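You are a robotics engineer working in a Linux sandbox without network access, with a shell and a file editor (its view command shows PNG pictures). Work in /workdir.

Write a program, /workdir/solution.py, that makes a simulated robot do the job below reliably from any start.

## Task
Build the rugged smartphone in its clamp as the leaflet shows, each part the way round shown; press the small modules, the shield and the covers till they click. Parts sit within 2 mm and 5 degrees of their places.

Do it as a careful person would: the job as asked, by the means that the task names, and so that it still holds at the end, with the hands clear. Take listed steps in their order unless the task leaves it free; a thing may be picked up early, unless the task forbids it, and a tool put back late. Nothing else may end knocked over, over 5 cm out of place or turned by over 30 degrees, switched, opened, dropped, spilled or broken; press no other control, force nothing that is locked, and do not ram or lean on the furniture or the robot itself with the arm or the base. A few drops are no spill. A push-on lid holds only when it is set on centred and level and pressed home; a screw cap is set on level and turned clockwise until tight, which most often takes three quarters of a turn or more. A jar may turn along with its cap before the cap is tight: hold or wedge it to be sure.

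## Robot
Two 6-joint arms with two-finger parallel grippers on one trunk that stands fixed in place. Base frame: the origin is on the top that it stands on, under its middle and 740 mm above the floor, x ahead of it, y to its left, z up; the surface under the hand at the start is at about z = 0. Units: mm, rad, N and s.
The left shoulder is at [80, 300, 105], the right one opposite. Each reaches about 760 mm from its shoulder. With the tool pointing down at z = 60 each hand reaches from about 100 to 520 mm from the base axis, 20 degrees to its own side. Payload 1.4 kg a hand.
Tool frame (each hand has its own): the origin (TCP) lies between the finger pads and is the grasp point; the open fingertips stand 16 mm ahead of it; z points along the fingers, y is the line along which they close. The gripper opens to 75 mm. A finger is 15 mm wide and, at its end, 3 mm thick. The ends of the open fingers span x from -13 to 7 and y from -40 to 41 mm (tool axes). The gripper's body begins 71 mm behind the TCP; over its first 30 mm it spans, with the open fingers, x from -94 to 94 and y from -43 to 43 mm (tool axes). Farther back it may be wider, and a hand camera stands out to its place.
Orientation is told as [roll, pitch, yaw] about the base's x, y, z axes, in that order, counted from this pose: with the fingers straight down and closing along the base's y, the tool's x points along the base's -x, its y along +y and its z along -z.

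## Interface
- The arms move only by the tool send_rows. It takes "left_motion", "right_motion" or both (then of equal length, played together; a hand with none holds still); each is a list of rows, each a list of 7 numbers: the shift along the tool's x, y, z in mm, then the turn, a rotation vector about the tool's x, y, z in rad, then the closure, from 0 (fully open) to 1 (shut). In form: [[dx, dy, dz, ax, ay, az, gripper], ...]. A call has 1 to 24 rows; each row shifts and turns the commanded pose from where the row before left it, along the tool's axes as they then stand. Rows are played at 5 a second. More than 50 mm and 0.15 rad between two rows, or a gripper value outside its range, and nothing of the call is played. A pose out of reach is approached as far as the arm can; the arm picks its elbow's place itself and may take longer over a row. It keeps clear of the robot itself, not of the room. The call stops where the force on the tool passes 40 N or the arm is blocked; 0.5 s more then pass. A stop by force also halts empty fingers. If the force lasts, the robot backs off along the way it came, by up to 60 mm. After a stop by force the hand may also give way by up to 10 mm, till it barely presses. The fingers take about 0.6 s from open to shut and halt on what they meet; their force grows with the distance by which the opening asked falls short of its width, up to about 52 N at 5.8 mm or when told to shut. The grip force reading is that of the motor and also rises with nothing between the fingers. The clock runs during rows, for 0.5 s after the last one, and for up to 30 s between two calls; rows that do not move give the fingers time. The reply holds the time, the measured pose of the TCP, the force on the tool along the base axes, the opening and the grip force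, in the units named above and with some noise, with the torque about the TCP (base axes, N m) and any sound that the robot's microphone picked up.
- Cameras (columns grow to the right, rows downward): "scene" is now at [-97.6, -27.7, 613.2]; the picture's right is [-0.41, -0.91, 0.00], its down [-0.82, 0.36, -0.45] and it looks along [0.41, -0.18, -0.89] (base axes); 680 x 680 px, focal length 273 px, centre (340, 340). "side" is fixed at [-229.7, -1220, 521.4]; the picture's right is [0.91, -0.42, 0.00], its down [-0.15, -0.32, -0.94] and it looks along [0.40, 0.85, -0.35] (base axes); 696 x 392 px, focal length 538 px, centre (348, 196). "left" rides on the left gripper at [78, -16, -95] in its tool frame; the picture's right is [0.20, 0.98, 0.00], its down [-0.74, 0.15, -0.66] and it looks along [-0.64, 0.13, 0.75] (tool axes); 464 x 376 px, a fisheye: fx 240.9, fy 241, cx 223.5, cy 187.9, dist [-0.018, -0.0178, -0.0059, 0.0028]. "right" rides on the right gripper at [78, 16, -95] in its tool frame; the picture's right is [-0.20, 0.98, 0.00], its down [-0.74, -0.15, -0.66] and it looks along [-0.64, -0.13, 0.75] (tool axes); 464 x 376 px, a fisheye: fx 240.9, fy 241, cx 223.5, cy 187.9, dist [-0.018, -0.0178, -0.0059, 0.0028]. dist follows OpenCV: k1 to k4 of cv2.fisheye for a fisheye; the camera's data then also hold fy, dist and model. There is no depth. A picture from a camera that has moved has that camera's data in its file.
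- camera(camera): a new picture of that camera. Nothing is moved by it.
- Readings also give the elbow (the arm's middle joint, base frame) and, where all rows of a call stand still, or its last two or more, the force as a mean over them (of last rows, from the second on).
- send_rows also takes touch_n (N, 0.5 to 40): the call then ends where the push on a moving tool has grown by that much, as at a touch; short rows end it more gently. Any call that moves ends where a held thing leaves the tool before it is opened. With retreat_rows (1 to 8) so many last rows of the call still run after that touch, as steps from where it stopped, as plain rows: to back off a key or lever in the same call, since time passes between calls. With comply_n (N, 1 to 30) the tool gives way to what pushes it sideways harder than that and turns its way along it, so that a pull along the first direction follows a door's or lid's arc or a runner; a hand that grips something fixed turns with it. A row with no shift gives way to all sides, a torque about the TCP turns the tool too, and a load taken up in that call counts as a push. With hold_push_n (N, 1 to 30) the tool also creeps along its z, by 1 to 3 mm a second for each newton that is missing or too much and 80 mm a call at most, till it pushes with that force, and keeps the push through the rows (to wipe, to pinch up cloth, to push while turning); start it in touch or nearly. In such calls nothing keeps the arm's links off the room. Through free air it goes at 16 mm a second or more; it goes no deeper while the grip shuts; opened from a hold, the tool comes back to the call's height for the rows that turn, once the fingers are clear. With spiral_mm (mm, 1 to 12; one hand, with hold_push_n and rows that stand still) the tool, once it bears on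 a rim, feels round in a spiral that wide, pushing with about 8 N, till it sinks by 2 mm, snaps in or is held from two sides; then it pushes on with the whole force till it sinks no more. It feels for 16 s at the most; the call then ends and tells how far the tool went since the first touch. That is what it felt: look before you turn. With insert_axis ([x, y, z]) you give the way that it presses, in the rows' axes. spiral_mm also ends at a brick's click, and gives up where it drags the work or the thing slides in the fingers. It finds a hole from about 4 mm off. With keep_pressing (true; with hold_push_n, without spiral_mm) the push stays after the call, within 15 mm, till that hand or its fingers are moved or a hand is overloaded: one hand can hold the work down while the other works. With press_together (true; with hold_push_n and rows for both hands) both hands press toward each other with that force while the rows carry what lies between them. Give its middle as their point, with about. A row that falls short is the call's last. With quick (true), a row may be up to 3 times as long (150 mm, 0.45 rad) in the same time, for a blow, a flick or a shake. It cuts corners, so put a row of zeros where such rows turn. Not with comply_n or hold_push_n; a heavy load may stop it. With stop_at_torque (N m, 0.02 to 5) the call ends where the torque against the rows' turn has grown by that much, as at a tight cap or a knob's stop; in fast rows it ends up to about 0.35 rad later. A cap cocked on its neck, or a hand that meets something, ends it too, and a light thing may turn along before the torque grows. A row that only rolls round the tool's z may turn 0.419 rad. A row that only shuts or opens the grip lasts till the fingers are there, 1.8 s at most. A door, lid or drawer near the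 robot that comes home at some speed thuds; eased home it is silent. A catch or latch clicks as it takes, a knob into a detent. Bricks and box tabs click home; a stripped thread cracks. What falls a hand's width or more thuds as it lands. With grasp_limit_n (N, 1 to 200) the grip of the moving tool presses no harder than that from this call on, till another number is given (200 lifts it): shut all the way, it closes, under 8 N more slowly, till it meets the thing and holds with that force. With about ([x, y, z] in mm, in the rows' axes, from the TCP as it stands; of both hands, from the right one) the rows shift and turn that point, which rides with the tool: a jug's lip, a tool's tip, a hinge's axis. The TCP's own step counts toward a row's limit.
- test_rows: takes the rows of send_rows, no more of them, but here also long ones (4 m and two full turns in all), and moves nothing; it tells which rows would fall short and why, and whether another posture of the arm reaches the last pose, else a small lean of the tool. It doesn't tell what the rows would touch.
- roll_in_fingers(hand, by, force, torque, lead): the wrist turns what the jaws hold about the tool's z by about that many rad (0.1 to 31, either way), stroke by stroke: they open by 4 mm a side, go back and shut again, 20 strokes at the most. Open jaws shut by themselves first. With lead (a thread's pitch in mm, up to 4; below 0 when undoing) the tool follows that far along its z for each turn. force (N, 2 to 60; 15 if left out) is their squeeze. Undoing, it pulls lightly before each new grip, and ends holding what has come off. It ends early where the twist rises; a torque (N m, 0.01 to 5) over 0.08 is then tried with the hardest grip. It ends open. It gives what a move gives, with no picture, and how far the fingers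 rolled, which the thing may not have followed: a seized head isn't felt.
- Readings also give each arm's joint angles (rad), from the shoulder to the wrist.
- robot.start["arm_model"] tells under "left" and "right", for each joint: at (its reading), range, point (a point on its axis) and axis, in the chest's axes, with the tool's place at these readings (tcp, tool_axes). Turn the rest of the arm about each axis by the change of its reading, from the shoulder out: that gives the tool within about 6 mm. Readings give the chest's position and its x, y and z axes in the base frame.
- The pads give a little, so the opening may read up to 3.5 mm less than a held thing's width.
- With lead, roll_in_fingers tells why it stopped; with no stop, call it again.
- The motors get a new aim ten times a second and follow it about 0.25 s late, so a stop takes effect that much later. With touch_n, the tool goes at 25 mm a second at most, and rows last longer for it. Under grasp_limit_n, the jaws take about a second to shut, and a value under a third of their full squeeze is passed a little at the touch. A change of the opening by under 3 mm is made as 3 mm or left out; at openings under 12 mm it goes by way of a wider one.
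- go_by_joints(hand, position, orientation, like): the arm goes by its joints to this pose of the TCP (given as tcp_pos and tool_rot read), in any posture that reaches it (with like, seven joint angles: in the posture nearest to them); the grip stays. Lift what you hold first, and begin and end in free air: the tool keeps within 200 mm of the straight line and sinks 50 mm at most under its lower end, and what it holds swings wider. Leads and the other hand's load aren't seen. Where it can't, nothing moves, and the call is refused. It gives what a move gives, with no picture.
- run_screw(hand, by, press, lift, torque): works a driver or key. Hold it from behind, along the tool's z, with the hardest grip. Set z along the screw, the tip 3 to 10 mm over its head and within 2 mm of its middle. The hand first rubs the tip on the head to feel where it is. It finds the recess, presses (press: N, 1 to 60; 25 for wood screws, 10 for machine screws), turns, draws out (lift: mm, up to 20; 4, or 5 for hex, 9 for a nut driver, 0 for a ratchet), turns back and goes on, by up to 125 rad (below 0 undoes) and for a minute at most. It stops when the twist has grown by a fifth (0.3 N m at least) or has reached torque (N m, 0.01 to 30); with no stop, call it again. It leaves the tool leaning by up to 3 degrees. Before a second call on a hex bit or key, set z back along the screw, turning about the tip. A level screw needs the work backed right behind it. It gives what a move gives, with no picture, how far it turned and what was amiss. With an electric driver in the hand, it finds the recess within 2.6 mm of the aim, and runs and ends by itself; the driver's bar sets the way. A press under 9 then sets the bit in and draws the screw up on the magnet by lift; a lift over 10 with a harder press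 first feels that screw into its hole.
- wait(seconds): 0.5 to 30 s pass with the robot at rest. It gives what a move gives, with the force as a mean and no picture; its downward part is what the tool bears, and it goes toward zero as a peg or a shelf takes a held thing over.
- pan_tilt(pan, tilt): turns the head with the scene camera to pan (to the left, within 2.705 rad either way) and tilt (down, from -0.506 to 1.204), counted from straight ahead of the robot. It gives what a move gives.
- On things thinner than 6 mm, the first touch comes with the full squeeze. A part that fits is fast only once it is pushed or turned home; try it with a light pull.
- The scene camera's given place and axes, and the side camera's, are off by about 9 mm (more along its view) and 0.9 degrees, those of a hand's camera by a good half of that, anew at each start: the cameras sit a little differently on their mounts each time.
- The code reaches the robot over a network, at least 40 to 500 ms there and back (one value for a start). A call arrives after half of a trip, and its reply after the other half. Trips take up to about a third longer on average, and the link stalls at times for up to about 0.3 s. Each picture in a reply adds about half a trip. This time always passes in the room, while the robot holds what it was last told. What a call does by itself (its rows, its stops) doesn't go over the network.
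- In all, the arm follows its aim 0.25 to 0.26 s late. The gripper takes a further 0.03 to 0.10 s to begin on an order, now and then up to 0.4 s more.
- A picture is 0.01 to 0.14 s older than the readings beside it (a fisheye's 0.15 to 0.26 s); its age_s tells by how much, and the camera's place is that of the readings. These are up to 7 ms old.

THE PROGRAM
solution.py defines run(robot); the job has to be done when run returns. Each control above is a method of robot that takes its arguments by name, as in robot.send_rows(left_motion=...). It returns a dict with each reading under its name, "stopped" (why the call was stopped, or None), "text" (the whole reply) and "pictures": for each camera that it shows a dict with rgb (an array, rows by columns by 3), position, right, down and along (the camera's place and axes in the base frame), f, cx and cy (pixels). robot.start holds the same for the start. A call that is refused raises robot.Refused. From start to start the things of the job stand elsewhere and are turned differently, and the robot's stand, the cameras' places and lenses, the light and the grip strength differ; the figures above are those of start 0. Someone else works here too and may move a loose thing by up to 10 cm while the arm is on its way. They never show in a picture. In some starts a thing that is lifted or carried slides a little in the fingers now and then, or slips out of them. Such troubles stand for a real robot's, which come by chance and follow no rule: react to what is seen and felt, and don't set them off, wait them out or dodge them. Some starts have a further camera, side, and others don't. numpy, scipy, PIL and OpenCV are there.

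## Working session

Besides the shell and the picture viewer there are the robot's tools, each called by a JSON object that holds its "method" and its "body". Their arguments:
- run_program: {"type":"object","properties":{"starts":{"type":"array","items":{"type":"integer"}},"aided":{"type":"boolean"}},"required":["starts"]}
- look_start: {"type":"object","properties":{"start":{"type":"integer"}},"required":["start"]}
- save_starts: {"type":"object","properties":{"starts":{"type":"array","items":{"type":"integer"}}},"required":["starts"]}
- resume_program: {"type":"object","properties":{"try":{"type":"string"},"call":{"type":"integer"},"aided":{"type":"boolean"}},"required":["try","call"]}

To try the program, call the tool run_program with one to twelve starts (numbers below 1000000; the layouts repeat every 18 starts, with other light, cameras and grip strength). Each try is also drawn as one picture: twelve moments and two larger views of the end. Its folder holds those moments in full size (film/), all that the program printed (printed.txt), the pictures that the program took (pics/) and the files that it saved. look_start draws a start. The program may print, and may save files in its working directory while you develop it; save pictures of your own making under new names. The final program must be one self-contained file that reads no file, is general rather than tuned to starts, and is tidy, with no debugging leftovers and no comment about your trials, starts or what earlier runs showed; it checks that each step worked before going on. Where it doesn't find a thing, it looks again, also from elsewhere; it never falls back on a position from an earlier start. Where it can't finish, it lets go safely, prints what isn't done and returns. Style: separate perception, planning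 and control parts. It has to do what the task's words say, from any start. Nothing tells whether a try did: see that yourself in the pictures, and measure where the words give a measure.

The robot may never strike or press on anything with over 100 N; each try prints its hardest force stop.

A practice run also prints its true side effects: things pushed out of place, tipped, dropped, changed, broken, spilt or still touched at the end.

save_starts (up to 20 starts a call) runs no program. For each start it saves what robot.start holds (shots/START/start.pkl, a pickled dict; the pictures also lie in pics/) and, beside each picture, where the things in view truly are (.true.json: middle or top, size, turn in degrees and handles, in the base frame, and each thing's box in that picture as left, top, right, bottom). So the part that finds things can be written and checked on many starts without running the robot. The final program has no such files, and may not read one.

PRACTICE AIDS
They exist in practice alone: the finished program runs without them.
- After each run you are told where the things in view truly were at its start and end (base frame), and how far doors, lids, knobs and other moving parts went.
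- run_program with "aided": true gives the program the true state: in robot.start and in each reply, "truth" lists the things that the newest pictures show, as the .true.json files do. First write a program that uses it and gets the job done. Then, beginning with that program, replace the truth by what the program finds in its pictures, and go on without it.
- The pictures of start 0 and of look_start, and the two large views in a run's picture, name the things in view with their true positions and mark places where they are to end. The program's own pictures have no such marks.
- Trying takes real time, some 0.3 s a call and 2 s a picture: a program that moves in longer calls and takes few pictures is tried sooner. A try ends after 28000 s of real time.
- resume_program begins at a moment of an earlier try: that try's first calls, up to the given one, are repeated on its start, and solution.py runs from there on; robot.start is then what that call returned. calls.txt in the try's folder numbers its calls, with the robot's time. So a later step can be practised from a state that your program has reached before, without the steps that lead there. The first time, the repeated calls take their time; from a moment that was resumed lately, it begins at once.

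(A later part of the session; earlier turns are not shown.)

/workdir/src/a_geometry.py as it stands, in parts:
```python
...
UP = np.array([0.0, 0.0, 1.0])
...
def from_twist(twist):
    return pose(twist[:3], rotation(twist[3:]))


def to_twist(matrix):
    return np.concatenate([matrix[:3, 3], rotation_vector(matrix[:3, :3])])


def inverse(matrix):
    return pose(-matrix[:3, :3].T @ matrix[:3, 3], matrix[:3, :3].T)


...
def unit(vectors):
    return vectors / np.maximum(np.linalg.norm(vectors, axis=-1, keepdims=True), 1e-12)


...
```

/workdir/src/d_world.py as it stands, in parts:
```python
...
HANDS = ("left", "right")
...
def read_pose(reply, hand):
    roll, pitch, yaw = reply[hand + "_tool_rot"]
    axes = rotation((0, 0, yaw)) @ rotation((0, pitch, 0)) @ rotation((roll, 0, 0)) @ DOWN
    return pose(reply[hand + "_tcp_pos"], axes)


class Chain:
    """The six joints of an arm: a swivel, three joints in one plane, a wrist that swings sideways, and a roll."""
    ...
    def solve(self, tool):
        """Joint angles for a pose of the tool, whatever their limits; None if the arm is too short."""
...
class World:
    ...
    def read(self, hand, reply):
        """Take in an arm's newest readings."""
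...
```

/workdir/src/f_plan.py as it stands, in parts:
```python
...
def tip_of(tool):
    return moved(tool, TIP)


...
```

View /workdir/dev/v/z0.png

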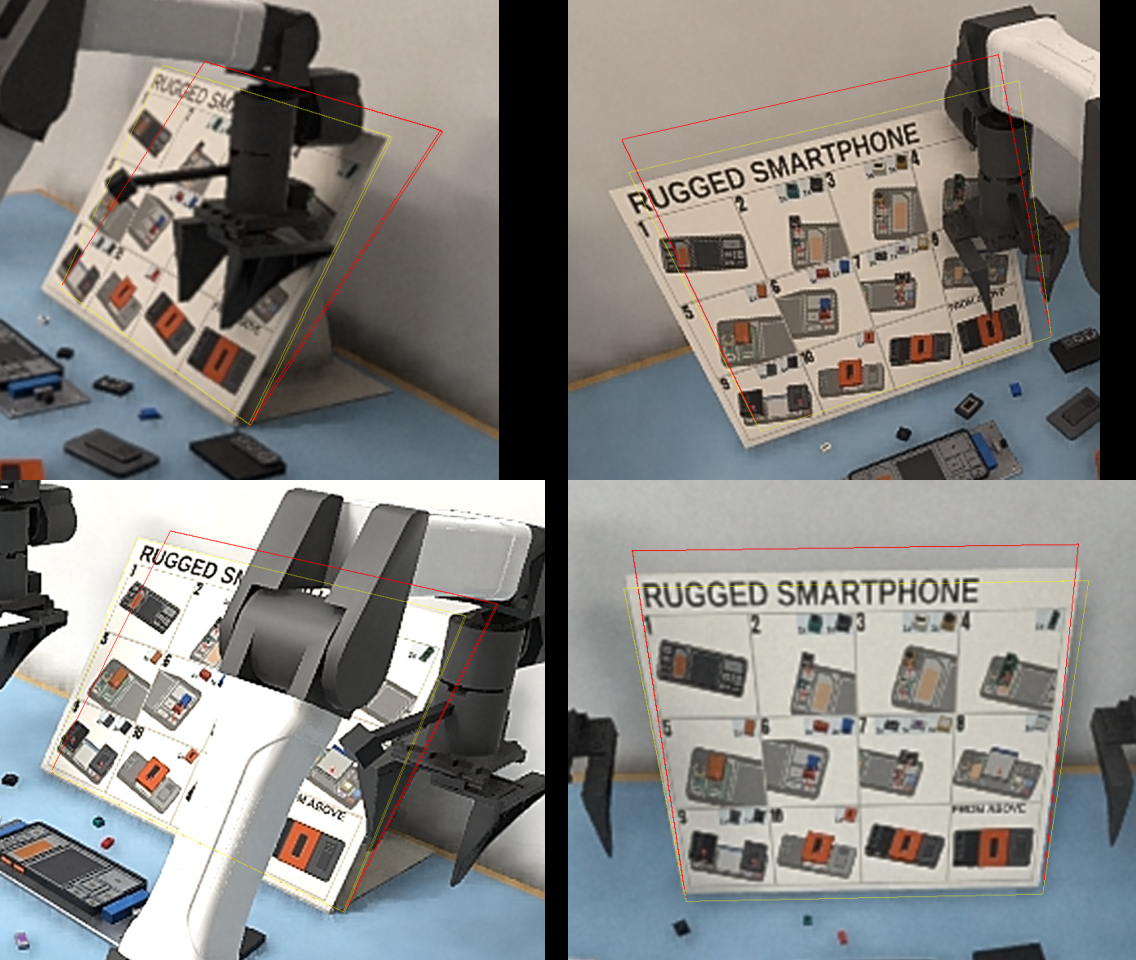

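```bash
cd /workdir && cat > dev/t13.py <<'E'
exec(open('/workdir/dev/lib.py').read())
X=[]
for run in ['012_start15','012_start12','010_start9']:
    R,V=pickle.load(open(f'runs/{run}/rec.pkl','rb')); st=R[0][2]; ch={h:Chain(st,h) for h in HANDS}; cmd={h:read_pose(st,h) for h in HANDS}; prev=dict(cmd); ok={h:True for h in HANDS}; g={h:0 for h in HANDS}
    for m,k,r in R[1:]:
        if m!='send_rows': continue
        h='left' if 'left_motion' in k else 'right'; T=read_pose(r,h); c0=cmd[h]
        for row in k[h+'_motion']: cmd[h]=cmd[h]@from_twist(np.array(row[:6]))
        if 'hold_push_n' in k: ok[h]=False
        if r['stopped'] or 'out of reach' in r['text']: cmd[h]=T; ok[h]=True
        elif ok[h] and abs(r[h+'_contact_force'][2])<2.5 and tip_of(T)[2]>-50:
            q=ch[h].solve(T); u,f,_=ch[h].links
            if q is not None:
                bend=q[2]-ch[h].rest[2]-np.angle(f/u); rad=unit((T[:3,3]-ch[h].points[0])*(1,1,0)); B=np.array([rad,np.cross(UP,rad),UP])
                X.append(np.r_[bend,len(k[h+'_motion']),B@(tip_of(cmd[h])-tip_of(c0)),B@(tip_of(T)-tip_of(prev[h])),B@(tip_of(T)-tip_of(cmd[h])),B@(tip_of(prev[h])-tip_of(c0)),k[h+'_motion'][-1][6]!=g[h],np.hypot(*(T[:2,3]-ch[h].points[0][:2])),np.linalg.norm(to_twist(inverse(c0)@cmd[h])[3:])])
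        prev[h]=T; g[h]=k[h+'_motion'][-1][6]
X=np.array(X); print(len(X),np.abs(ch['left'].links))
for a,b in ((0,.5),(.5,.7),(.7,.9),(.9,1.2),(1.2,1.6),(1.6,2),(2,3)):
    m=(X[:,0]>=a)&(X[:,0]<b); sm=m&(np.linalg.norm(X[:,2:5],axis=1)<3)&(X[:,14]==0); gr=m&(np.linalg.norm(X[:,2:5],axis=1)<.01)&(X[:,14]==1); big=m&(np.linalg.norm(X[:,2:5],axis=1)>6)
    if sm.sum()>3: print(a,b,'r%.0f'%X[m,15].mean(),'small',sm.sum(),'step-cmd sd',(X[sm,5:8]-X[sm,2:5]).std(0),'lag',X[sm,8:11].mean(0),X[sm,8:11].std(0),'| grip',gr.sum(),np.sqrt((X[gr,5:8]**2).mean(0)) if gr.sum() else '','| big',big.sum(),X[big,8:11].std(0))
gr=(np.linalg.norm(X[:,2:5],axis=1)<.01)&(X[:,14]==1)
for j in range(3): print('grip rows: move = %.2f*lag'%np.polyfit(X[gr,11+j],X[gr,5+j],1)[0],X[gr,5+j].std(),X[gr,11+j].std())
sm=(np.linalg.norm(X[:,2:5],axis=1)<4)&(X[:,14]==0)&(X[:,0]>0.9)
for j in range(3):
    A=np.c_[X[sm,2+j],X[sm,11+j],np.ones(sm.sum())]; c=np.linalg.lstsq(A,X[sm,5+j],rcond=None)[0]; print(c,(X[sm,5+j]-A@c).std())
E
OMP_NUM_THREADS=1 python dev/t13.py
```

```text
937 [264.06 252.28  74.01]
0.5 0.7 r465 small 74 step-cmd sd [0.72 0.8  1.66] lag [ 0.72 -0.01 -2.3 ] [1.57 1.92 3.59] | grip 6 [0.73 0.59 2.31] | big 40 [1.26 1.36 2.12]
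0.7 0.9 r430 small 69 step-cmd sd [0.6  0.58 1.43] lag [-0.52  0.07 -2.19] [1.28 1.23 2.18] | grip 9 [0.7  0.57 1.1 ] | big 39 [1.1  1.39 2.36]
0.9 1.2 r399 small 106 step-cmd sd [0.69 0.62 0.99] lag [ 0.63 -0.31 -2.49] [2.32 1.18 2.98] | grip 10 [0.83 0.54 0.83] | big 60 [1.27 1.04 2.67]
1.2 1.6 r342 small 87 step-cmd sd [0.82 0.61 0.99] lag [-0.24 -0.42 -1.21] [0.95 1.27 2.26] | grip 15 [2.42 1.46 0.9 ] | big 114 [1.61 1.43 2.57]
1.6 2 r287 small 90 step-cmd sd [0.71 0.48 0.74] lag [ 0.13  0.18 -0.89] [1.31 1.08 2.48] | grip 13 [0.57 0.58 0.71] | big 57 [1.46 1.22 2.76]
2 3 r187 small 30 step-cmd sd [0.84 0.45 0.68] lag [-0.27 -0.06 -2.5 ] [2.21 1.   1.73] | grip 5 [0.64 0.22 0.62] | big 28 [1.71 1.27 1.79]
grip rows: move = -0.24*lag 1.3597703254996332 0.9379009880817257
grip rows: move = -0.16*lag 0.8637628063768311 1.0448851578952965
grip rows: move = -0.26*lag 1.1018233248043743 1.955472925526011
[ 0.9  -0.12  0.04] 0.7705935068983535
[ 0.81 -0.17 -0.05] 0.5774341262006744
[ 0.73 -0.09 -0.25] 0.9035916639931207
```

```bash
cd /workdir && python - <<'E'
import pickle
for s in (15,12):
  R,V=pickle.load(open(f'runs/012_start{s}/rec.pkl','rb'))
  for i,(m,k,r) in enumerate(R):
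    if m=='send_rows' and ('spiral_mm' in k or 'touch_n' in k):
        h='left' if 'left_motion' in k else 'right'; tcp=r[h+'_tcp_pos']
        c=[t for t in r['truth'] if ('cover' in t['name'] or 'door' in t['name'] or 'board' in t['name'] or 'shield' in t['name'] or 'battery' in t['name']) and t['centre'][2]>15 and abs(t['centre'][1]-tcp[1])<22 and abs(t['centre'][0]-tcp[0])<25]
        if c: t=max(c,key=lambda t:t['centre'][2]); print(s,i,'spiral' if 'spiral_mm' in k else k['touch_n'],'dt %.1f'%(r['t']-R[i-1][2].get('t',0)),t['name'][:12],t['centre'],t['yaw'],t['tilt'],t['foot_top_z'],r[h+'_contact_force'],r.get('heard',''),len(r['pictures']))
E
```

```text
15 199 spiral dt 232.7 green main b [375.0, 93.0, 22.0] -91.0 0 [18.0, 25.0] [-4.4, 2.1, 8.4]  0
15 200 1.5 dt 1.0 green main b [375.0, 93.0, 23.0] -91.0 0 [20.0, 27.0] [1.5, -1.5, -0.1]  0
15 245 spiral dt 290.0 copper shiel [368.0, 92.0, 25.0] -90.0 0 [22.0, 28.0] [1.3, 0.9, 10.5]  0
15 246 1.5 dt 0.9 copper shiel [368.0, 92.0, 26.0] -90.0 0 [23.0, 30.0] [0.8, -0.4, 0.4]  0
15 247 20 dt 2.7 copper shiel [364.0, 93.0, 25.0] -90.0 2 [21.0, 29.0] [-2.1, 1.4, 0.5] snap 0
15 506 spiral dt 18.1 silver batte [375.0, 47.0, 23.0] -90.0 0 [18.0, 27.0] [-4.8, 1.1, 7.5]  0
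15 507 1.5 dt 1.0 silver batte [375.0, 47.0, 23.0] -90.0 0 [19.0, 28.0] [0.1, -0.5, 0.5]  0
15 536 spiral dt 17.8 grey speaker [375.0, -7.0, 29.0] -89.0 3 [20.0, 38.0] [1.0, -1.5, 10.2]  0
15 537 1.5 dt 1.0 grey speaker [374.0, -8.0, 33.0] -89.0 3 [24.0, 42.0] [-1.6, -0.9, 0.3]  0
15 538 20 dt 2.6 grey speaker [375.0, -7.0, 33.0] -89.0 5 [24.0, 42.0] [1.4, 0.6, 1.7]  0
15 539 30 dt 4.0 grey speaker [373.0, -9.0, 31.0] -89.0 7 [21.0, 41.0] [1.6, 1.3, 4.5]  0
15 556 spiral dt 17.7 grey speaker [375.0, -7.0, 29.0] -90.0 1 [20.0, 37.0] [-0.3, -4.2, 11.6]  0
15 557 1.5 dt 1.0 grey speaker [375.0, -7.0, 31.0] -90.0 2 [23.0, 40.0] [0.9, 0.5, 2.2]  0
15 558 20 dt 2.7 grey speaker [374.0, -8.0, 32.0] -90.0 3 [24.0, 41.0] [1.1, 1.4, 1.0]  0
15 559 30 dt 4.1 grey speaker [373.0, -9.0, 30.0] -90.0 4 [21.0, 39.0] [0.7, 1.8, 3.6]  0
15 579 spiral dt 17.3 grey speaker [375.0, -7.0, 29.0] -91.0 1 [21.0, 36.0] [4.4, 0.8, 10.2]  0
15 580 1.5 dt 0.9 grey speaker [375.0, -7.0, 30.0] -91.0 1 [23.0, 38.0] [0.4, 0.0, 1.3]  0
15 581 20 dt 2.8 grey speaker [375.0, -7.0, 28.0] -90.0 0 [21.0, 35.0] [-0.3, -0.6, 0.3] snap 0
15 629 spiral dt 11.2 orange batte [375.0, 47.0, 30.0] 91.0 1 [22.0, 38.0] [-4.7, -4.0, -0.8]  0
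15 630 1.5 dt 1.0 orange batte [375.0, 47.0, 30.0] 91.0 1 [22.0, 38.0] [0.0, -0.5, -0.1]  0
15 631 20 dt 3.1 orange batte [374.0, 47.0, 32.0] 91.0 3 [23.0, 40.0] [1.4, 0.8, 2.1]  0
15 632 30 dt 3.8 orange batte [375.0, 47.0, 29.0] 91.0 2 [21.0, 37.0] [-2.8, -5.5, 27.1]  0
15 662 spiral dt 19.9 orange batte [375.0, 47.0, 28.0] 90.0 0 [21.0, 35.0] [0.1, -1.2, 11.1]  0
15 663 1.5 dt 0.9 orange batte [375.0, 47.0, 28.0] 90.0 0 [21.0, 35.0] [0.5, 0.6, -0.3]  0
15 664 20 dt 2.9 orange batte [375.0, 47.0, 28.0] 90.0 0 [21.0, 35.0] [-0.8, -0.3, 0.3]  0
15 665 30 dt 4.2 orange batte [375.0, 47.0, 28.0] 90.0 0 [21.0, 35.0] [3.5, 3.9, 2.5]  0
15 694 spiral dt 19.9 orange batte [375.0, 47.0, 28.0] 90.0 0 [21.0, 35.0] [-0.1, -1.9, 10.9]  0
15 695 1.5 dt 1.0 orange batte [375.0, 47.0, 28.0] 90.0 0 [21.0, 35.0] [-2.1, -3.0, -1.7]  0
15 696 20 dt 2.9 orange batte [375.0, 47.0, 28.0] 90.0 0 [21.0, 35.0] [0.3, 0.4, 0.6]  0
15 697 30 dt 3.8 orange batte [375.0, 47.0, 28.0] 90.0 0 [21.0, 35.0] [-3.4, -5.0, 27.7]  0
12 235 spiral dt 18.2 green main b [375.0, -7.0, 22.0] -90.0 0 [18.0, 25.0] [3.3, -2.2, 12.2]  0
12 236 1.5 dt 0.7 green main b [374.0, -7.0, 23.0] -90.0 0 [20.0, 27.0] [2.1, -1.7, 1.8]  0
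12 279 spiral dt 18.0 copper shiel [368.0, -8.0, 25.0] 89.0 0 [21.0, 28.0] [-0.5, 1.7, 9.4]  0
12 280 1.5 dt 1.0 copper shiel [368.0, -7.0, 28.0] 89.0 0 [25.0, 31.0] [1.0, -0.9, 1.2]  0
12 281 20 dt 3.0 copper shiel [367.0, -6.0, 26.0] 90.0 0 [23.0, 29.0] [1.2, -0.2, 1.3] snap 0
12 524 spiral dt 18.3 silver batte [377.0, -53.0, 24.0] -90.0 2 [18.0, 30.0] [-2.3, -3.0, 9.1]  0
12 525 1.5 dt 0.7 silver batte [377.0, -53.0, 25.0] -90.0 2 [19.0, 31.0] [0.6, -0.9, 0.6]  0
12 556 spiral dt 10.8 black camera [375.0, 4.0, 28.0] -91.0 0 [21.0, 35.0] [6.2, 4.1, 4.1] snap 0
12 557 1.5 dt 0.8 black camera [375.0, 4.0, 28.0] -91.0 0 [21.0, 35.0] [-0.3, -0.7, -0.6]  0
12 608 spiral dt 16.7 orange batte [376.0, -53.0, 33.0] -90.0 7 [21.0, 45.0] [0.4, 0.3, 10.4]  0
12 609 1.5 dt 0.9 orange batte [377.0, -54.0, 34.0] -90.0 7 [23.0, 45.0] [-2.3, -1.9, 0.0]  0
12 610 20 dt 2.6 orange batte [377.0, -55.0, 34.0] -90.0 7 [23.0, 45.0] [0.7, 1.1, 0.4]  0
12 611 30 dt 3.7 orange batte [379.0, -54.0, 28.0] -90.0 2 [20.0, 37.0] [1.1, 1.2, 0.8]  0
12 629 spiral dt 17.2 orange batte [375.0, -53.0, 29.0] -89.0 1 [21.0, 37.0] [1.5, 4.9, 9.7]  0
12 630 1.5 dt 0.8 orange batte [375.0, -53.0, 31.0] -90.0 1 [23.0, 39.0] [-0.6, 0.7, 0.7]  0
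12 631 20 dt 2.7 orange batte [374.0, -53.0, 32.0] -90.0 3 [23.0, 41.0] [1.1, 1.9, 1.0]  0
12 632 30 dt 3.5 orange batte [375.0, -53.0, 28.0] -90.0 0 [21.0, 35.0] [-1.1, 1.7, 6.6] snap 0
```

```bash
cd /workdir && ls -la . src dev && wc -l src/*.py dev/*.py && cat src/a_geometry.py src/b_shapes.py
```

```text
.:
total 100
drwxr-xr-x  8 agent agent  4096 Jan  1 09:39 .
drwxr-xr-x 22 root  root   4096 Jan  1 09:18 ..
drwxr-xr-x  3 agent agent  4096 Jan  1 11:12 dev
drwxr-xr-x  2 agent agent  4096 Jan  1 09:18 pics
drwxr-xr-x 23 agent agent  4096 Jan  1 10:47 runs
drwxr-xr-x 20 agent agent  4096 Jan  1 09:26 shots
-rw-r--r--  1 agent agent 66220 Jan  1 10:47 solution.py
drwxr-xr-x  2 agent agent  4096 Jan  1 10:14 src
drwxr-xr-x  3 agent agent  4096 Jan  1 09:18 start0

dev:
total 559516
drwxr-xr-x 3 agent agent      4096 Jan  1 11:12 .
drwxr-xr-x 8 agent agent      4096 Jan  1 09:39 ..
-rw-r--r-- 1 agent agent      8069 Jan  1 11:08 b_shapes_v2.py
-rw-r--r-- 1 agent agent   8983190 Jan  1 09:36 ba.pkl
-rw-r--r-- 1 agent agent      2957 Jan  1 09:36 ba.py
-rw-r--r-- 1 agent agent   8982974 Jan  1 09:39 ba2.pkl
-rw-r--r-- 1 agent agent      1237 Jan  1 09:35 cam0.py
-rw-r--r-- 1 agent agent       856 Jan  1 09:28 e1.py
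-rw-r--r-- 1 agent agent      1492 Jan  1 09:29 e2.py
-rw-r--r-- 1 agent agent      1782 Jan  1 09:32 e3.py
-rw-r--r-- 1 agent agent      2289 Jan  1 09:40 e4.py
-rw-r--r-- 1 agent agent       856 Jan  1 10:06 e5.py
-rw-r--r-- 1 agent agent      4185 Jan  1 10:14 e6.py
-rw-r--r-- 1 agent agent      6374 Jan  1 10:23 e7.py
-rw-r--r-- 1 agent agent      7115 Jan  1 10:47 e8.py
-rw-r--r-- 1 agent agent      1307 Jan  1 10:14 fake.py
-rw-r--r-- 1 agent agent 117269058 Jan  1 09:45 fing.pkl
-rw-r--r-- 1 agent agent      1912 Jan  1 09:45 fing2.pkl
-rw-r--r-- 1 agent agent      2400 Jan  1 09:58 fing3.pkl
-rw-r--r-- 1 agent agent      1128 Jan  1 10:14 hooks.py
-rw-r--r-- 1 agent agent      1390 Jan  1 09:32 kin.py
-rwxr-xr-x 1 agent agent       270 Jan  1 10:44 lg.sh
-rw-r--r-- 1 agent agent      1518 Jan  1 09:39 lib.py
-rw-r--r-- 1 agent agent      4061 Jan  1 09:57 mounts.pkl
-rw-r--r-- 1 agent agent 436588706 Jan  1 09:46 ph.pkl
-rw-r--r-- 1 agent agent      1150 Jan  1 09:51 ph2.pkl
-rw-r--r-- 1 agent agent    907788 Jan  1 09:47 ph3.pkl
-rw-r--r-- 1 agent agent      3602 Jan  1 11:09 refine.py
-rw-r--r-- 1 agent agent      3148 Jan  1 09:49 sfit.py
-rw-r--r-- 1 agent agent      2035 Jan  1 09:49 shapes.py
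-rw-r--r-- 1 agent agent       501 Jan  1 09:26 sheet.py
-rw-r--r-- 1 agent agent       866 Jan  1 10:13 t.py
-rw-r--r-- 1 agent agent       888 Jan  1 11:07 t10.py
-rw-r--r-- 1 agent agent      1530 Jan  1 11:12 t11.py
-rw-r--r-- 1 agent agent       915 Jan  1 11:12 t12.py
-rw-r--r-- 1 agent agent      2252 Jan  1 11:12 t13.py
-rw-r--r-- 1 agent agent       577 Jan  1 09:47 t2.py
-rw-r--r-- 1 agent agent      2080 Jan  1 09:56 t3.py
-rw-r--r-- 1 agent agent       578 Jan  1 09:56 t4.py
-rw-r--r-- 1 agent agent      1731 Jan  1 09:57 t5.py
-rw-r--r-- 1 agent agent       798 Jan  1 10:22 t6.py
-rw-r--r-- 1 agent agent      1225 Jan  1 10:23 t7.py
-rw-r--r-- 1 agent agent      1198 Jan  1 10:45 t8.py
-rw-r--r-- 1 agent agent      1449 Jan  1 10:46 t9.py
-rw-r--r-- 1 agent agent       814 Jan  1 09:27 truth0.py
drwxr-xr-x 2 agent agent      4096 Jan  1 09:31 v
-rw-r--r-- 1 agent agent       724 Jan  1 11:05 vw.py
-rw-r--r-- 1 agent agent      1970 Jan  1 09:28 xlib.py

src:
total 80
drwxr-xr-x 2 agent agent  4096 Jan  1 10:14 .
drwxr-xr-x 8 agent agent  4096 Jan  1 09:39 ..
-rw-r--r-- 1 agent agent  3360 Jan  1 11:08 a_geometry.py
-rw-r--r-- 1 agent agent  8229 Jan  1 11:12 b_shapes.py
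-rw-r--r-- 1 agent agent 17082 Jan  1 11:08 c_vision.py
-rw-r--r-- 1 agent agent 12256 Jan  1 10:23 d_world.py
-rw-r--r-- 1 agent agent  5254 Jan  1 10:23 e_sight.py
-rw-r--r-- 1 agent agent  8856 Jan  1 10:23 f_plan.py
-rw-r--r-- 1 agent agent  3369 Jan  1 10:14 g_hand.py
   112 src/a_geometry.py
   145 src/b_shapes.py
   299 src/c_vision.py
   227 src/d_world.py
    96 src/e_sight.py
   153 src/f_plan.py
    73 src/g_hand.py
   145 dev/b_shapes_v2.py
    54 dev/ba.py
    24 dev/cam0.py
    21 dev/e1.py
    29 dev/e2.py
    38 dev/e3.py
    40 dev/e4.py
    12 dev/e5.py
    72 dev/e6.py
   106 dev/e7.py
   110 dev/e8.py
    18 dev/fake.py
    18 dev/hooks.py
    27 dev/kin.py
    21 dev/lib.py
    45 dev/refine.py
    47 dev/sfit.py
    26 dev/shapes.py
    11 dev/sheet.py
    10 dev/t.py
    18 dev/t10.py
    25 dev/t11.py
    11 dev/t12.py
    25 dev/t13.py
     7 dev/t2.py
    31 dev/t3.py
    17 dev/t4.py
    32 dev/t5.py
    13 dev/t6.py
    18 dev/t7.py
    17 dev/t8.py
    26 dev/t9.py
    18 dev/truth0.py
     8 dev/vw.py
    39 dev/xlib.py
  2284 total
import itertools
import re

import cv2
import numpy as np
from scipy import ndimage
from scipy.spatial import ConvexHull

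# ======================================================================================
# Geometry. Poses are 4 x 4 matrices, twists are [shift in mm, rotation vector in rad].
# ======================================================================================

DEG = np.pi / 180
UP = np.array([0.0, 0.0, 1.0])
DOWN = np.diag([-1.0, 1.0, -1.0])


def rotation(vector):
    return cv2.Rodrigues(np.asarray(vector, float))[0]


def rotation_vector(matrix):
    skew = 0.5 * np.array([matrix[2, 1] - matrix[1, 2], matrix[0, 2] - matrix[2, 0], matrix[1, 0] - matrix[0, 1]])
    sine, cosine = np.linalg.norm(skew), 0.5 * (np.trace(matrix) - 1)
    if cosine < -0.9:
        return cv2.Rodrigues(np.ascontiguousarray(matrix))[0].ravel()
    return skew * (np.arctan2(sine, cosine) / sine if sine > 1e-12 else 1.0)


def pose(position=(0, 0, 0), axes=np.eye(3)):
    result = np.eye(4)
    result[:3, :3], result[:3, 3] = axes, position
    return result


def flat_pose(x, y, yaw=0.0, z=0.0):
    return pose((x, y, z), rotation((0, 0, yaw)))


def from_twist(twist):
    return pose(twist[:3], rotation(twist[3:]))


def to_twist(matrix):
    return np.concatenate([matrix[:3, 3], rotation_vector(matrix[:3, :3])])


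def inverse(matrix):
    return pose(-matrix[:3, :3].T @ matrix[:3, 3], matrix[:3, :3].T)


def moved(matrix, points):
    return np.asarray(points) @ matrix[:3, :3].T + matrix[:3, 3]


def shifted(matrix, shift):
    return pose(matrix[:3, 3] + shift, matrix[:3, :3])


def screw(axis, point, angle):
    """The motion that turns everything about an axis through a point."""
    turn = rotation(axis * angle)
    return pose(point - turn @ point, turn)


def adjoint(matrix):
    """Takes a twist given in the frame of a pose to the frame that the pose is given in."""
    turn, (x, y, z) = matrix[:3, :3], matrix[:3, 3]
    return np.block([[turn, np.array([[0, -z, y], [z, 0, -x], [-y, x, 0]]) @ turn], [np.zeros((3, 3)), turn]])


def yaw_of(matrix):
    return np.arctan2(matrix[1, 0], matrix[0, 0])


def wrapped(angle, period=2 * np.pi):
    return (angle + period / 2) % period - period / 2


def orthonormal(matrix):
    u, _, v = np.linalg.svd(matrix)
    return u @ v


def unit(vectors):
    return vectors / np.maximum(np.linalg.norm(vectors, axis=-1, keepdims=True), 1e-12)


def rectangle(width, depth, x=0.0, y=0.0, radius=0.0):
    """Outline of a rectangle, with rounded corners if a radius is given."""
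    points = []
    for quarter, (sx, sy) in enumerate(((1, 1), (-1, 1), (-1, -1), (1, -1))):
        for angle in (quarter + np.linspace(0, 1, 4 if radius else 1)) * np.pi / 2:
            points.append((x + sx * (width / 2 - radius) + radius * np.cos(angle),
                           y + sy * (depth / 2 - radius) + radius * np.sin(angle)))
    return np.array(points)


def square(width):
    return rectangle(width, width)


def circle(diameter, x=0.0, y=0.0, corners=12):
    angles = (np.arange(corners) + 0.5) * 2 * np.pi / corners
    radius = diameter / (1 + np.cos(np.pi / corners))
    return np.stack([x + radius * np.cos(angles), y + radius * np.sin(angles)], 1)


def prism(outline, bottom, top):
    return np.array([(x, y, z) for z in (bottom, top) for x, y in outline], float)


# ======================================================================================
# What the things look like. Each thing's frame has its origin in the middle of its foot;
# x runs along the phone toward its speaker end and y away from the robot, as in the leaflet.
# ======================================================================================

TABLE = np.array([112.0, 148.0, 178.0])
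FLOOR = 18.0


def solid(outline, top, colour, bottom=0.0, trust=1.0):
    return prism(outline, bottom, top), colour, trust


def label(outline, height, colour, trust=1.0):
    return solid(outline, height, colour, height - 0.1, trust)


def marked(outline, top, colour, *marks, bottom=0.0):
    """A solid with marks, each an outline and a colour, printed one over the other on its top."""
    return [solid(outline, top, colour, bottom)] + [
        label(mark, top + 0.01 * (layer + 1), paint) for layer, (mark, paint) in enumerate(marks)]


def lens(diameter, x, y):
    return (circle(diameter, x, y), (170, 170, 172)), (circle(diameter - 3.0, x, y), (42, 45, 62))


def stripes(count, pitch, outline, colour):
    return [(outline + np.multiply(pitch, index - (count - 1) / 2), colour) for index in range(count)]


def ring(outer, inner, top, colour, bottom=0.0, trust=1.0):
    return [solid([outer[i - 1], outer[i], inner[i], inner[i - 1]], top, colour, bottom, trust) for i in range(len(outer))]


def cover_outline(width, depth, radius, side):
    """A cover for one end of the phone: the two corners on that side are round."""
    rounded, sharp = rectangle(width, depth, radius=radius), rectangle(width, depth)
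    return np.vstack([rounded[rounded[:, 0] * side > 0], sharp[sharp[:, 0] * side < 0]])


SOLIDS = {
    "large black camera": [
        solid(square(15.8), 7.5, (52, 52, 52), 1.1),
        *marked(circle(13.8), 9.1, (50, 50, 50), (circle(7.8), (52, 54, 72)), bottom=5)],
    "small teal camera": [
        solid(square(9.9), 7.6, (30, 125, 120), 1.0),
        *marked(circle(7.8), 8.9, (45, 45, 48), (circle(6.0), (52, 54, 72)), bottom=5)],
    "white earpiece": marked(rectangle(12.0, 9.0), 7.2, (205, 205, 200), (rectangle(7.8, 3.8), (45, 45, 45)), bottom=0.7),
    "gold camera": [
        solid(square(13.0), 7.6, (180, 145, 70), 1.4),
        *marked(circle(10.8), 9.0, (45, 45, 48), (circle(8.1), (52, 54, 72)), bottom=5)],
    "green main board": [
        solid([(12, 22.1), (3.2, 31), (-12, 31), (-12, -31), (12, -31)], 1.5, (45, 105, 65)),
        *marked(rectangle(16.7, 30.8, 0, -7.2), 7.2, (170, 172, 175), (rectangle(13.7, 27.6, 0, -6.9), (45, 105, 65)),
                (rectangle(11.9, 13.0, 0, -1.2), (52, 52, 52)), (rectangle(10.1, 8.0, 0, -14.8), (52, 52, 52))),
        solid(rectangle(10.0, 12.0, -4.0, 20.2), 2.7, (52, 52, 52)),
        solid(rectangle(16.0, 3.0, 0, -27.2), 3.1, (205, 205, 200))],
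    "copper shield": [solid(rectangle(20.2, 34.5), 5.8, (160, 95, 55), -0.3)],
    "red headphone jack": marked(rectangle(14.9, 7.9), 7.1, (185, 55, 42), *stripes(3, (4.0, 0), rectangle(1.8, 6.0), (175, 130, 60)), bottom=0.8),
    "blue charging module": [
        solid(rectangle(13.1, 22.3), 1.3, (35, 52, 105)),
        solid(rectangle(12.5, 14.6), 6.5, (45, 95, 185))],
    "loudspeaker": marked(rectangle(35.7, 23.7), 8.3, (72, 72, 74), (rectangle(20.4, 15.5), (185, 185, 188)),
                          (rectangle(16.0, 11.0), (48, 48, 48)), bottom=0.9),
    "silver buzzer": marked(rectangle(19.4, 9.5), 6.6, (170, 172, 178), (rectangle(10.0, 7.1), (135, 75, 165)), bottom=0.6),
    "yellow card reader": marked(square(16.0), 6.9, (205, 178, 55), (square(12.1), (165, 168, 175)), bottom=1.0),
    "silver battery": marked(rectangle(54.2, 64.7), 8.8, (185, 185, 187), (rectangle(54.4, 7.4, 0, 28.3), (45, 95, 185)), bottom=0.0),
    "black camera cover": [
        solid(cover_outline(56.1, 78.5, 7.4, -1), 8.2, (48, 48, 50), 1.4),
        *marked(rectangle(21.8, 55.7, -14.2, 6.5, 5.1), 14.2, (72, 73, 78),
                *lens(15.5, -14.1, 23.2), *lens(12.5, -14.1, 3.6), *lens(9.4, -14.1, -12.5))],
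    "grey speaker cover": [
        solid(cover_outline(49.6, 78.3, 7.6, 1), 8.2, (92, 95, 103), 0.9),
        *marked(rectangle(24.2, 54.7, -1.0, 3.1, 4.3), 13.6, (80, 83, 90),
                *stripes(5, (0, 3.4), rectangle(15.9, 1.4, -1.0, 17.7), (45, 46, 48)))],
    "orange battery door": [
        solid(rectangle(58.0, 78.3), 8.3, (205, 100, 42), 0.9),
        solid(rectangle(17.8, 44.2, 0, 0, 4.0), 13.1, (58, 58, 58))],
}


class Part:
    """place is the middle of its foot in the phone's frame. turns counts the ways round that look the same.

    Each grip is (axis that the fingers close along, x, y, width, least height of the fingertips over the foot)."""

    def __init__(self, name, place, turns, clicks, grips):
        self.name, self.place, self.turns, self.clicks, self.grips = name, pose(place), turns, clicks, grips
        corners = np.concatenate([points for points, _, _ in SOLIDS[name]])
        self.size = np.r_[np.ptp(corners[:, :2], axis=0), corners[:, 2].max()]
        self.radius = np.hypot(*self.size[:2]) / 2


def across(width, depth, height=3.7):
    return [("x", 0, 0, width, height), ("y", 0, 0, depth, height)]


# In the order of the leaflet's steps.
PARTS = {part.name: part for part in (
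    Part("large black camera", (-68, 23, FLOOR), 4, True, across(16, 16)),
    Part("small teal camera", (-68, -12.5, FLOOR), 4, True, across(10, 10)),
    Part("white earpiece", (-68, -27.5, FLOOR), 2, True, across(12, 9)),
    Part("gold camera", (-68, 3.5, FLOOR), 4, True, across(13, 13)),
    Part("green main board", (-43, 0, FLOOR), 1, False, [("x", 0, -4, 17, 3.5), ("y", 0, -7, 31, 3.8)]),
    Part("copper shield", (-43, -7, FLOOR + 3), 2, True, across(21, 35, 2.5)),
    Part("red headphone jack", (69, -27, FLOOR), 2, True, across(15, 8)),
    Part("blue charging module", (70, -7, FLOOR), 2, True, across(12, 15)),
    Part("loudspeaker", (56, 20, FLOOR), 2, True, across(36, 24)),
    Part("silver buzzer", (47, -26, FLOOR), 2, True, across(20, 10)),
    Part("yellow card reader", (46, -5, FLOOR), 4, True, across(16, 16)),
    Part("silver battery", (3, 0, FLOOR), 1, False, across(54, 64, 4.5)),
    Part("black camera cover", (-54, 0, 21), 1, True, [("x", -14, 0, 22, 9.5), ("y", -14, 6.5, 56, 9.5)]),
    Part("grey speaker cover", (57, 0, 21), 1, True, [("x", -1, 0, 24, 9.5), ("y", 0, 3, 55, 9.5)]),
    Part("orange battery door", (3, 0, 21), 2, True, [("x", 0, 0, 18, 9.5), ("y", 0, 0, 44, 9.5)]))}


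def phone_solids():
    """The empty phone in its clamp; the frame's origin is on the table under the phone's middle."""
    inner = rectangle(158.5, 72.1, radius=5)
    solids = [solid(rectangle(245.4, 86.9), 6.7, (150, 150, 152), trust=0.15),
              *[solid(rectangle(14, 53.8, side * 89.2), 17.9, (42, 88, 158), 6.7) for side in (1, -1)],
              solid(rectangle(5, 16, 107), 22, (150, 150, 152), 6.7, trust=0),
              solid(rectangle(8, 12, 118), 23, (40, 40, 40), 11, trust=0),
              solid(inner, FLOOR, (100, 102, 107), 14, trust=0),
              *ring(rectangle(164.5, 78.1, radius=8), inner, 22, (45, 46, 48), 14, trust=0.4),
              label(rectangle(17.8, 41.9, -43, -3, 1.5), FLOOR + 0.1, (152, 92, 50)),
              label(rectangle(49.7, 59.9, 3.05, 0, 1.5), FLOOR + 0.1, (57, 59, 65))]
    for part in PARTS.values():
        x, y, z = part.place[:3, 3]
        if part.clicks and z == FLOOR:
            solids += [label(rectangle(6.6, 3.8, x, y), FLOOR + 0.14, (45, 45, 45)),
                       label(rectangle(3.8, 1.7, x, y), FLOOR + 0.24, (190, 165, 90))]
    return solids


# Three cross sections of a finger in the tool's frame, from its tip back; y counts from the pad outward.
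FINGER = np.array([[(6.5, -0.1, 13.5), (-3.5, -0.3, 12.7), (6.7, 2.6, 13.8), (-3.5, 2.4, 12.7)],
                   [(9.9, 0.3, -2.2), (-14.5, -0.1, 2.1), (7.5, 6.3, -9.8), (-9.8, 5.9, 2.0)],
                   [(18.8, 3.3, -61.3), (-52.7, 2.4, -41.5), (6.4, 25.9, -57.3), (-41.7, 27.0, -45.5)]])


def finger_solids(gap):
    return [((FINGER[i:i + 2].reshape(-1, 3) + (0, gap / 2, 0)) * (1, side, 1), (52, 54, 56), 1.0)
            for side in (1, -1) for i in (0, 1)]
```

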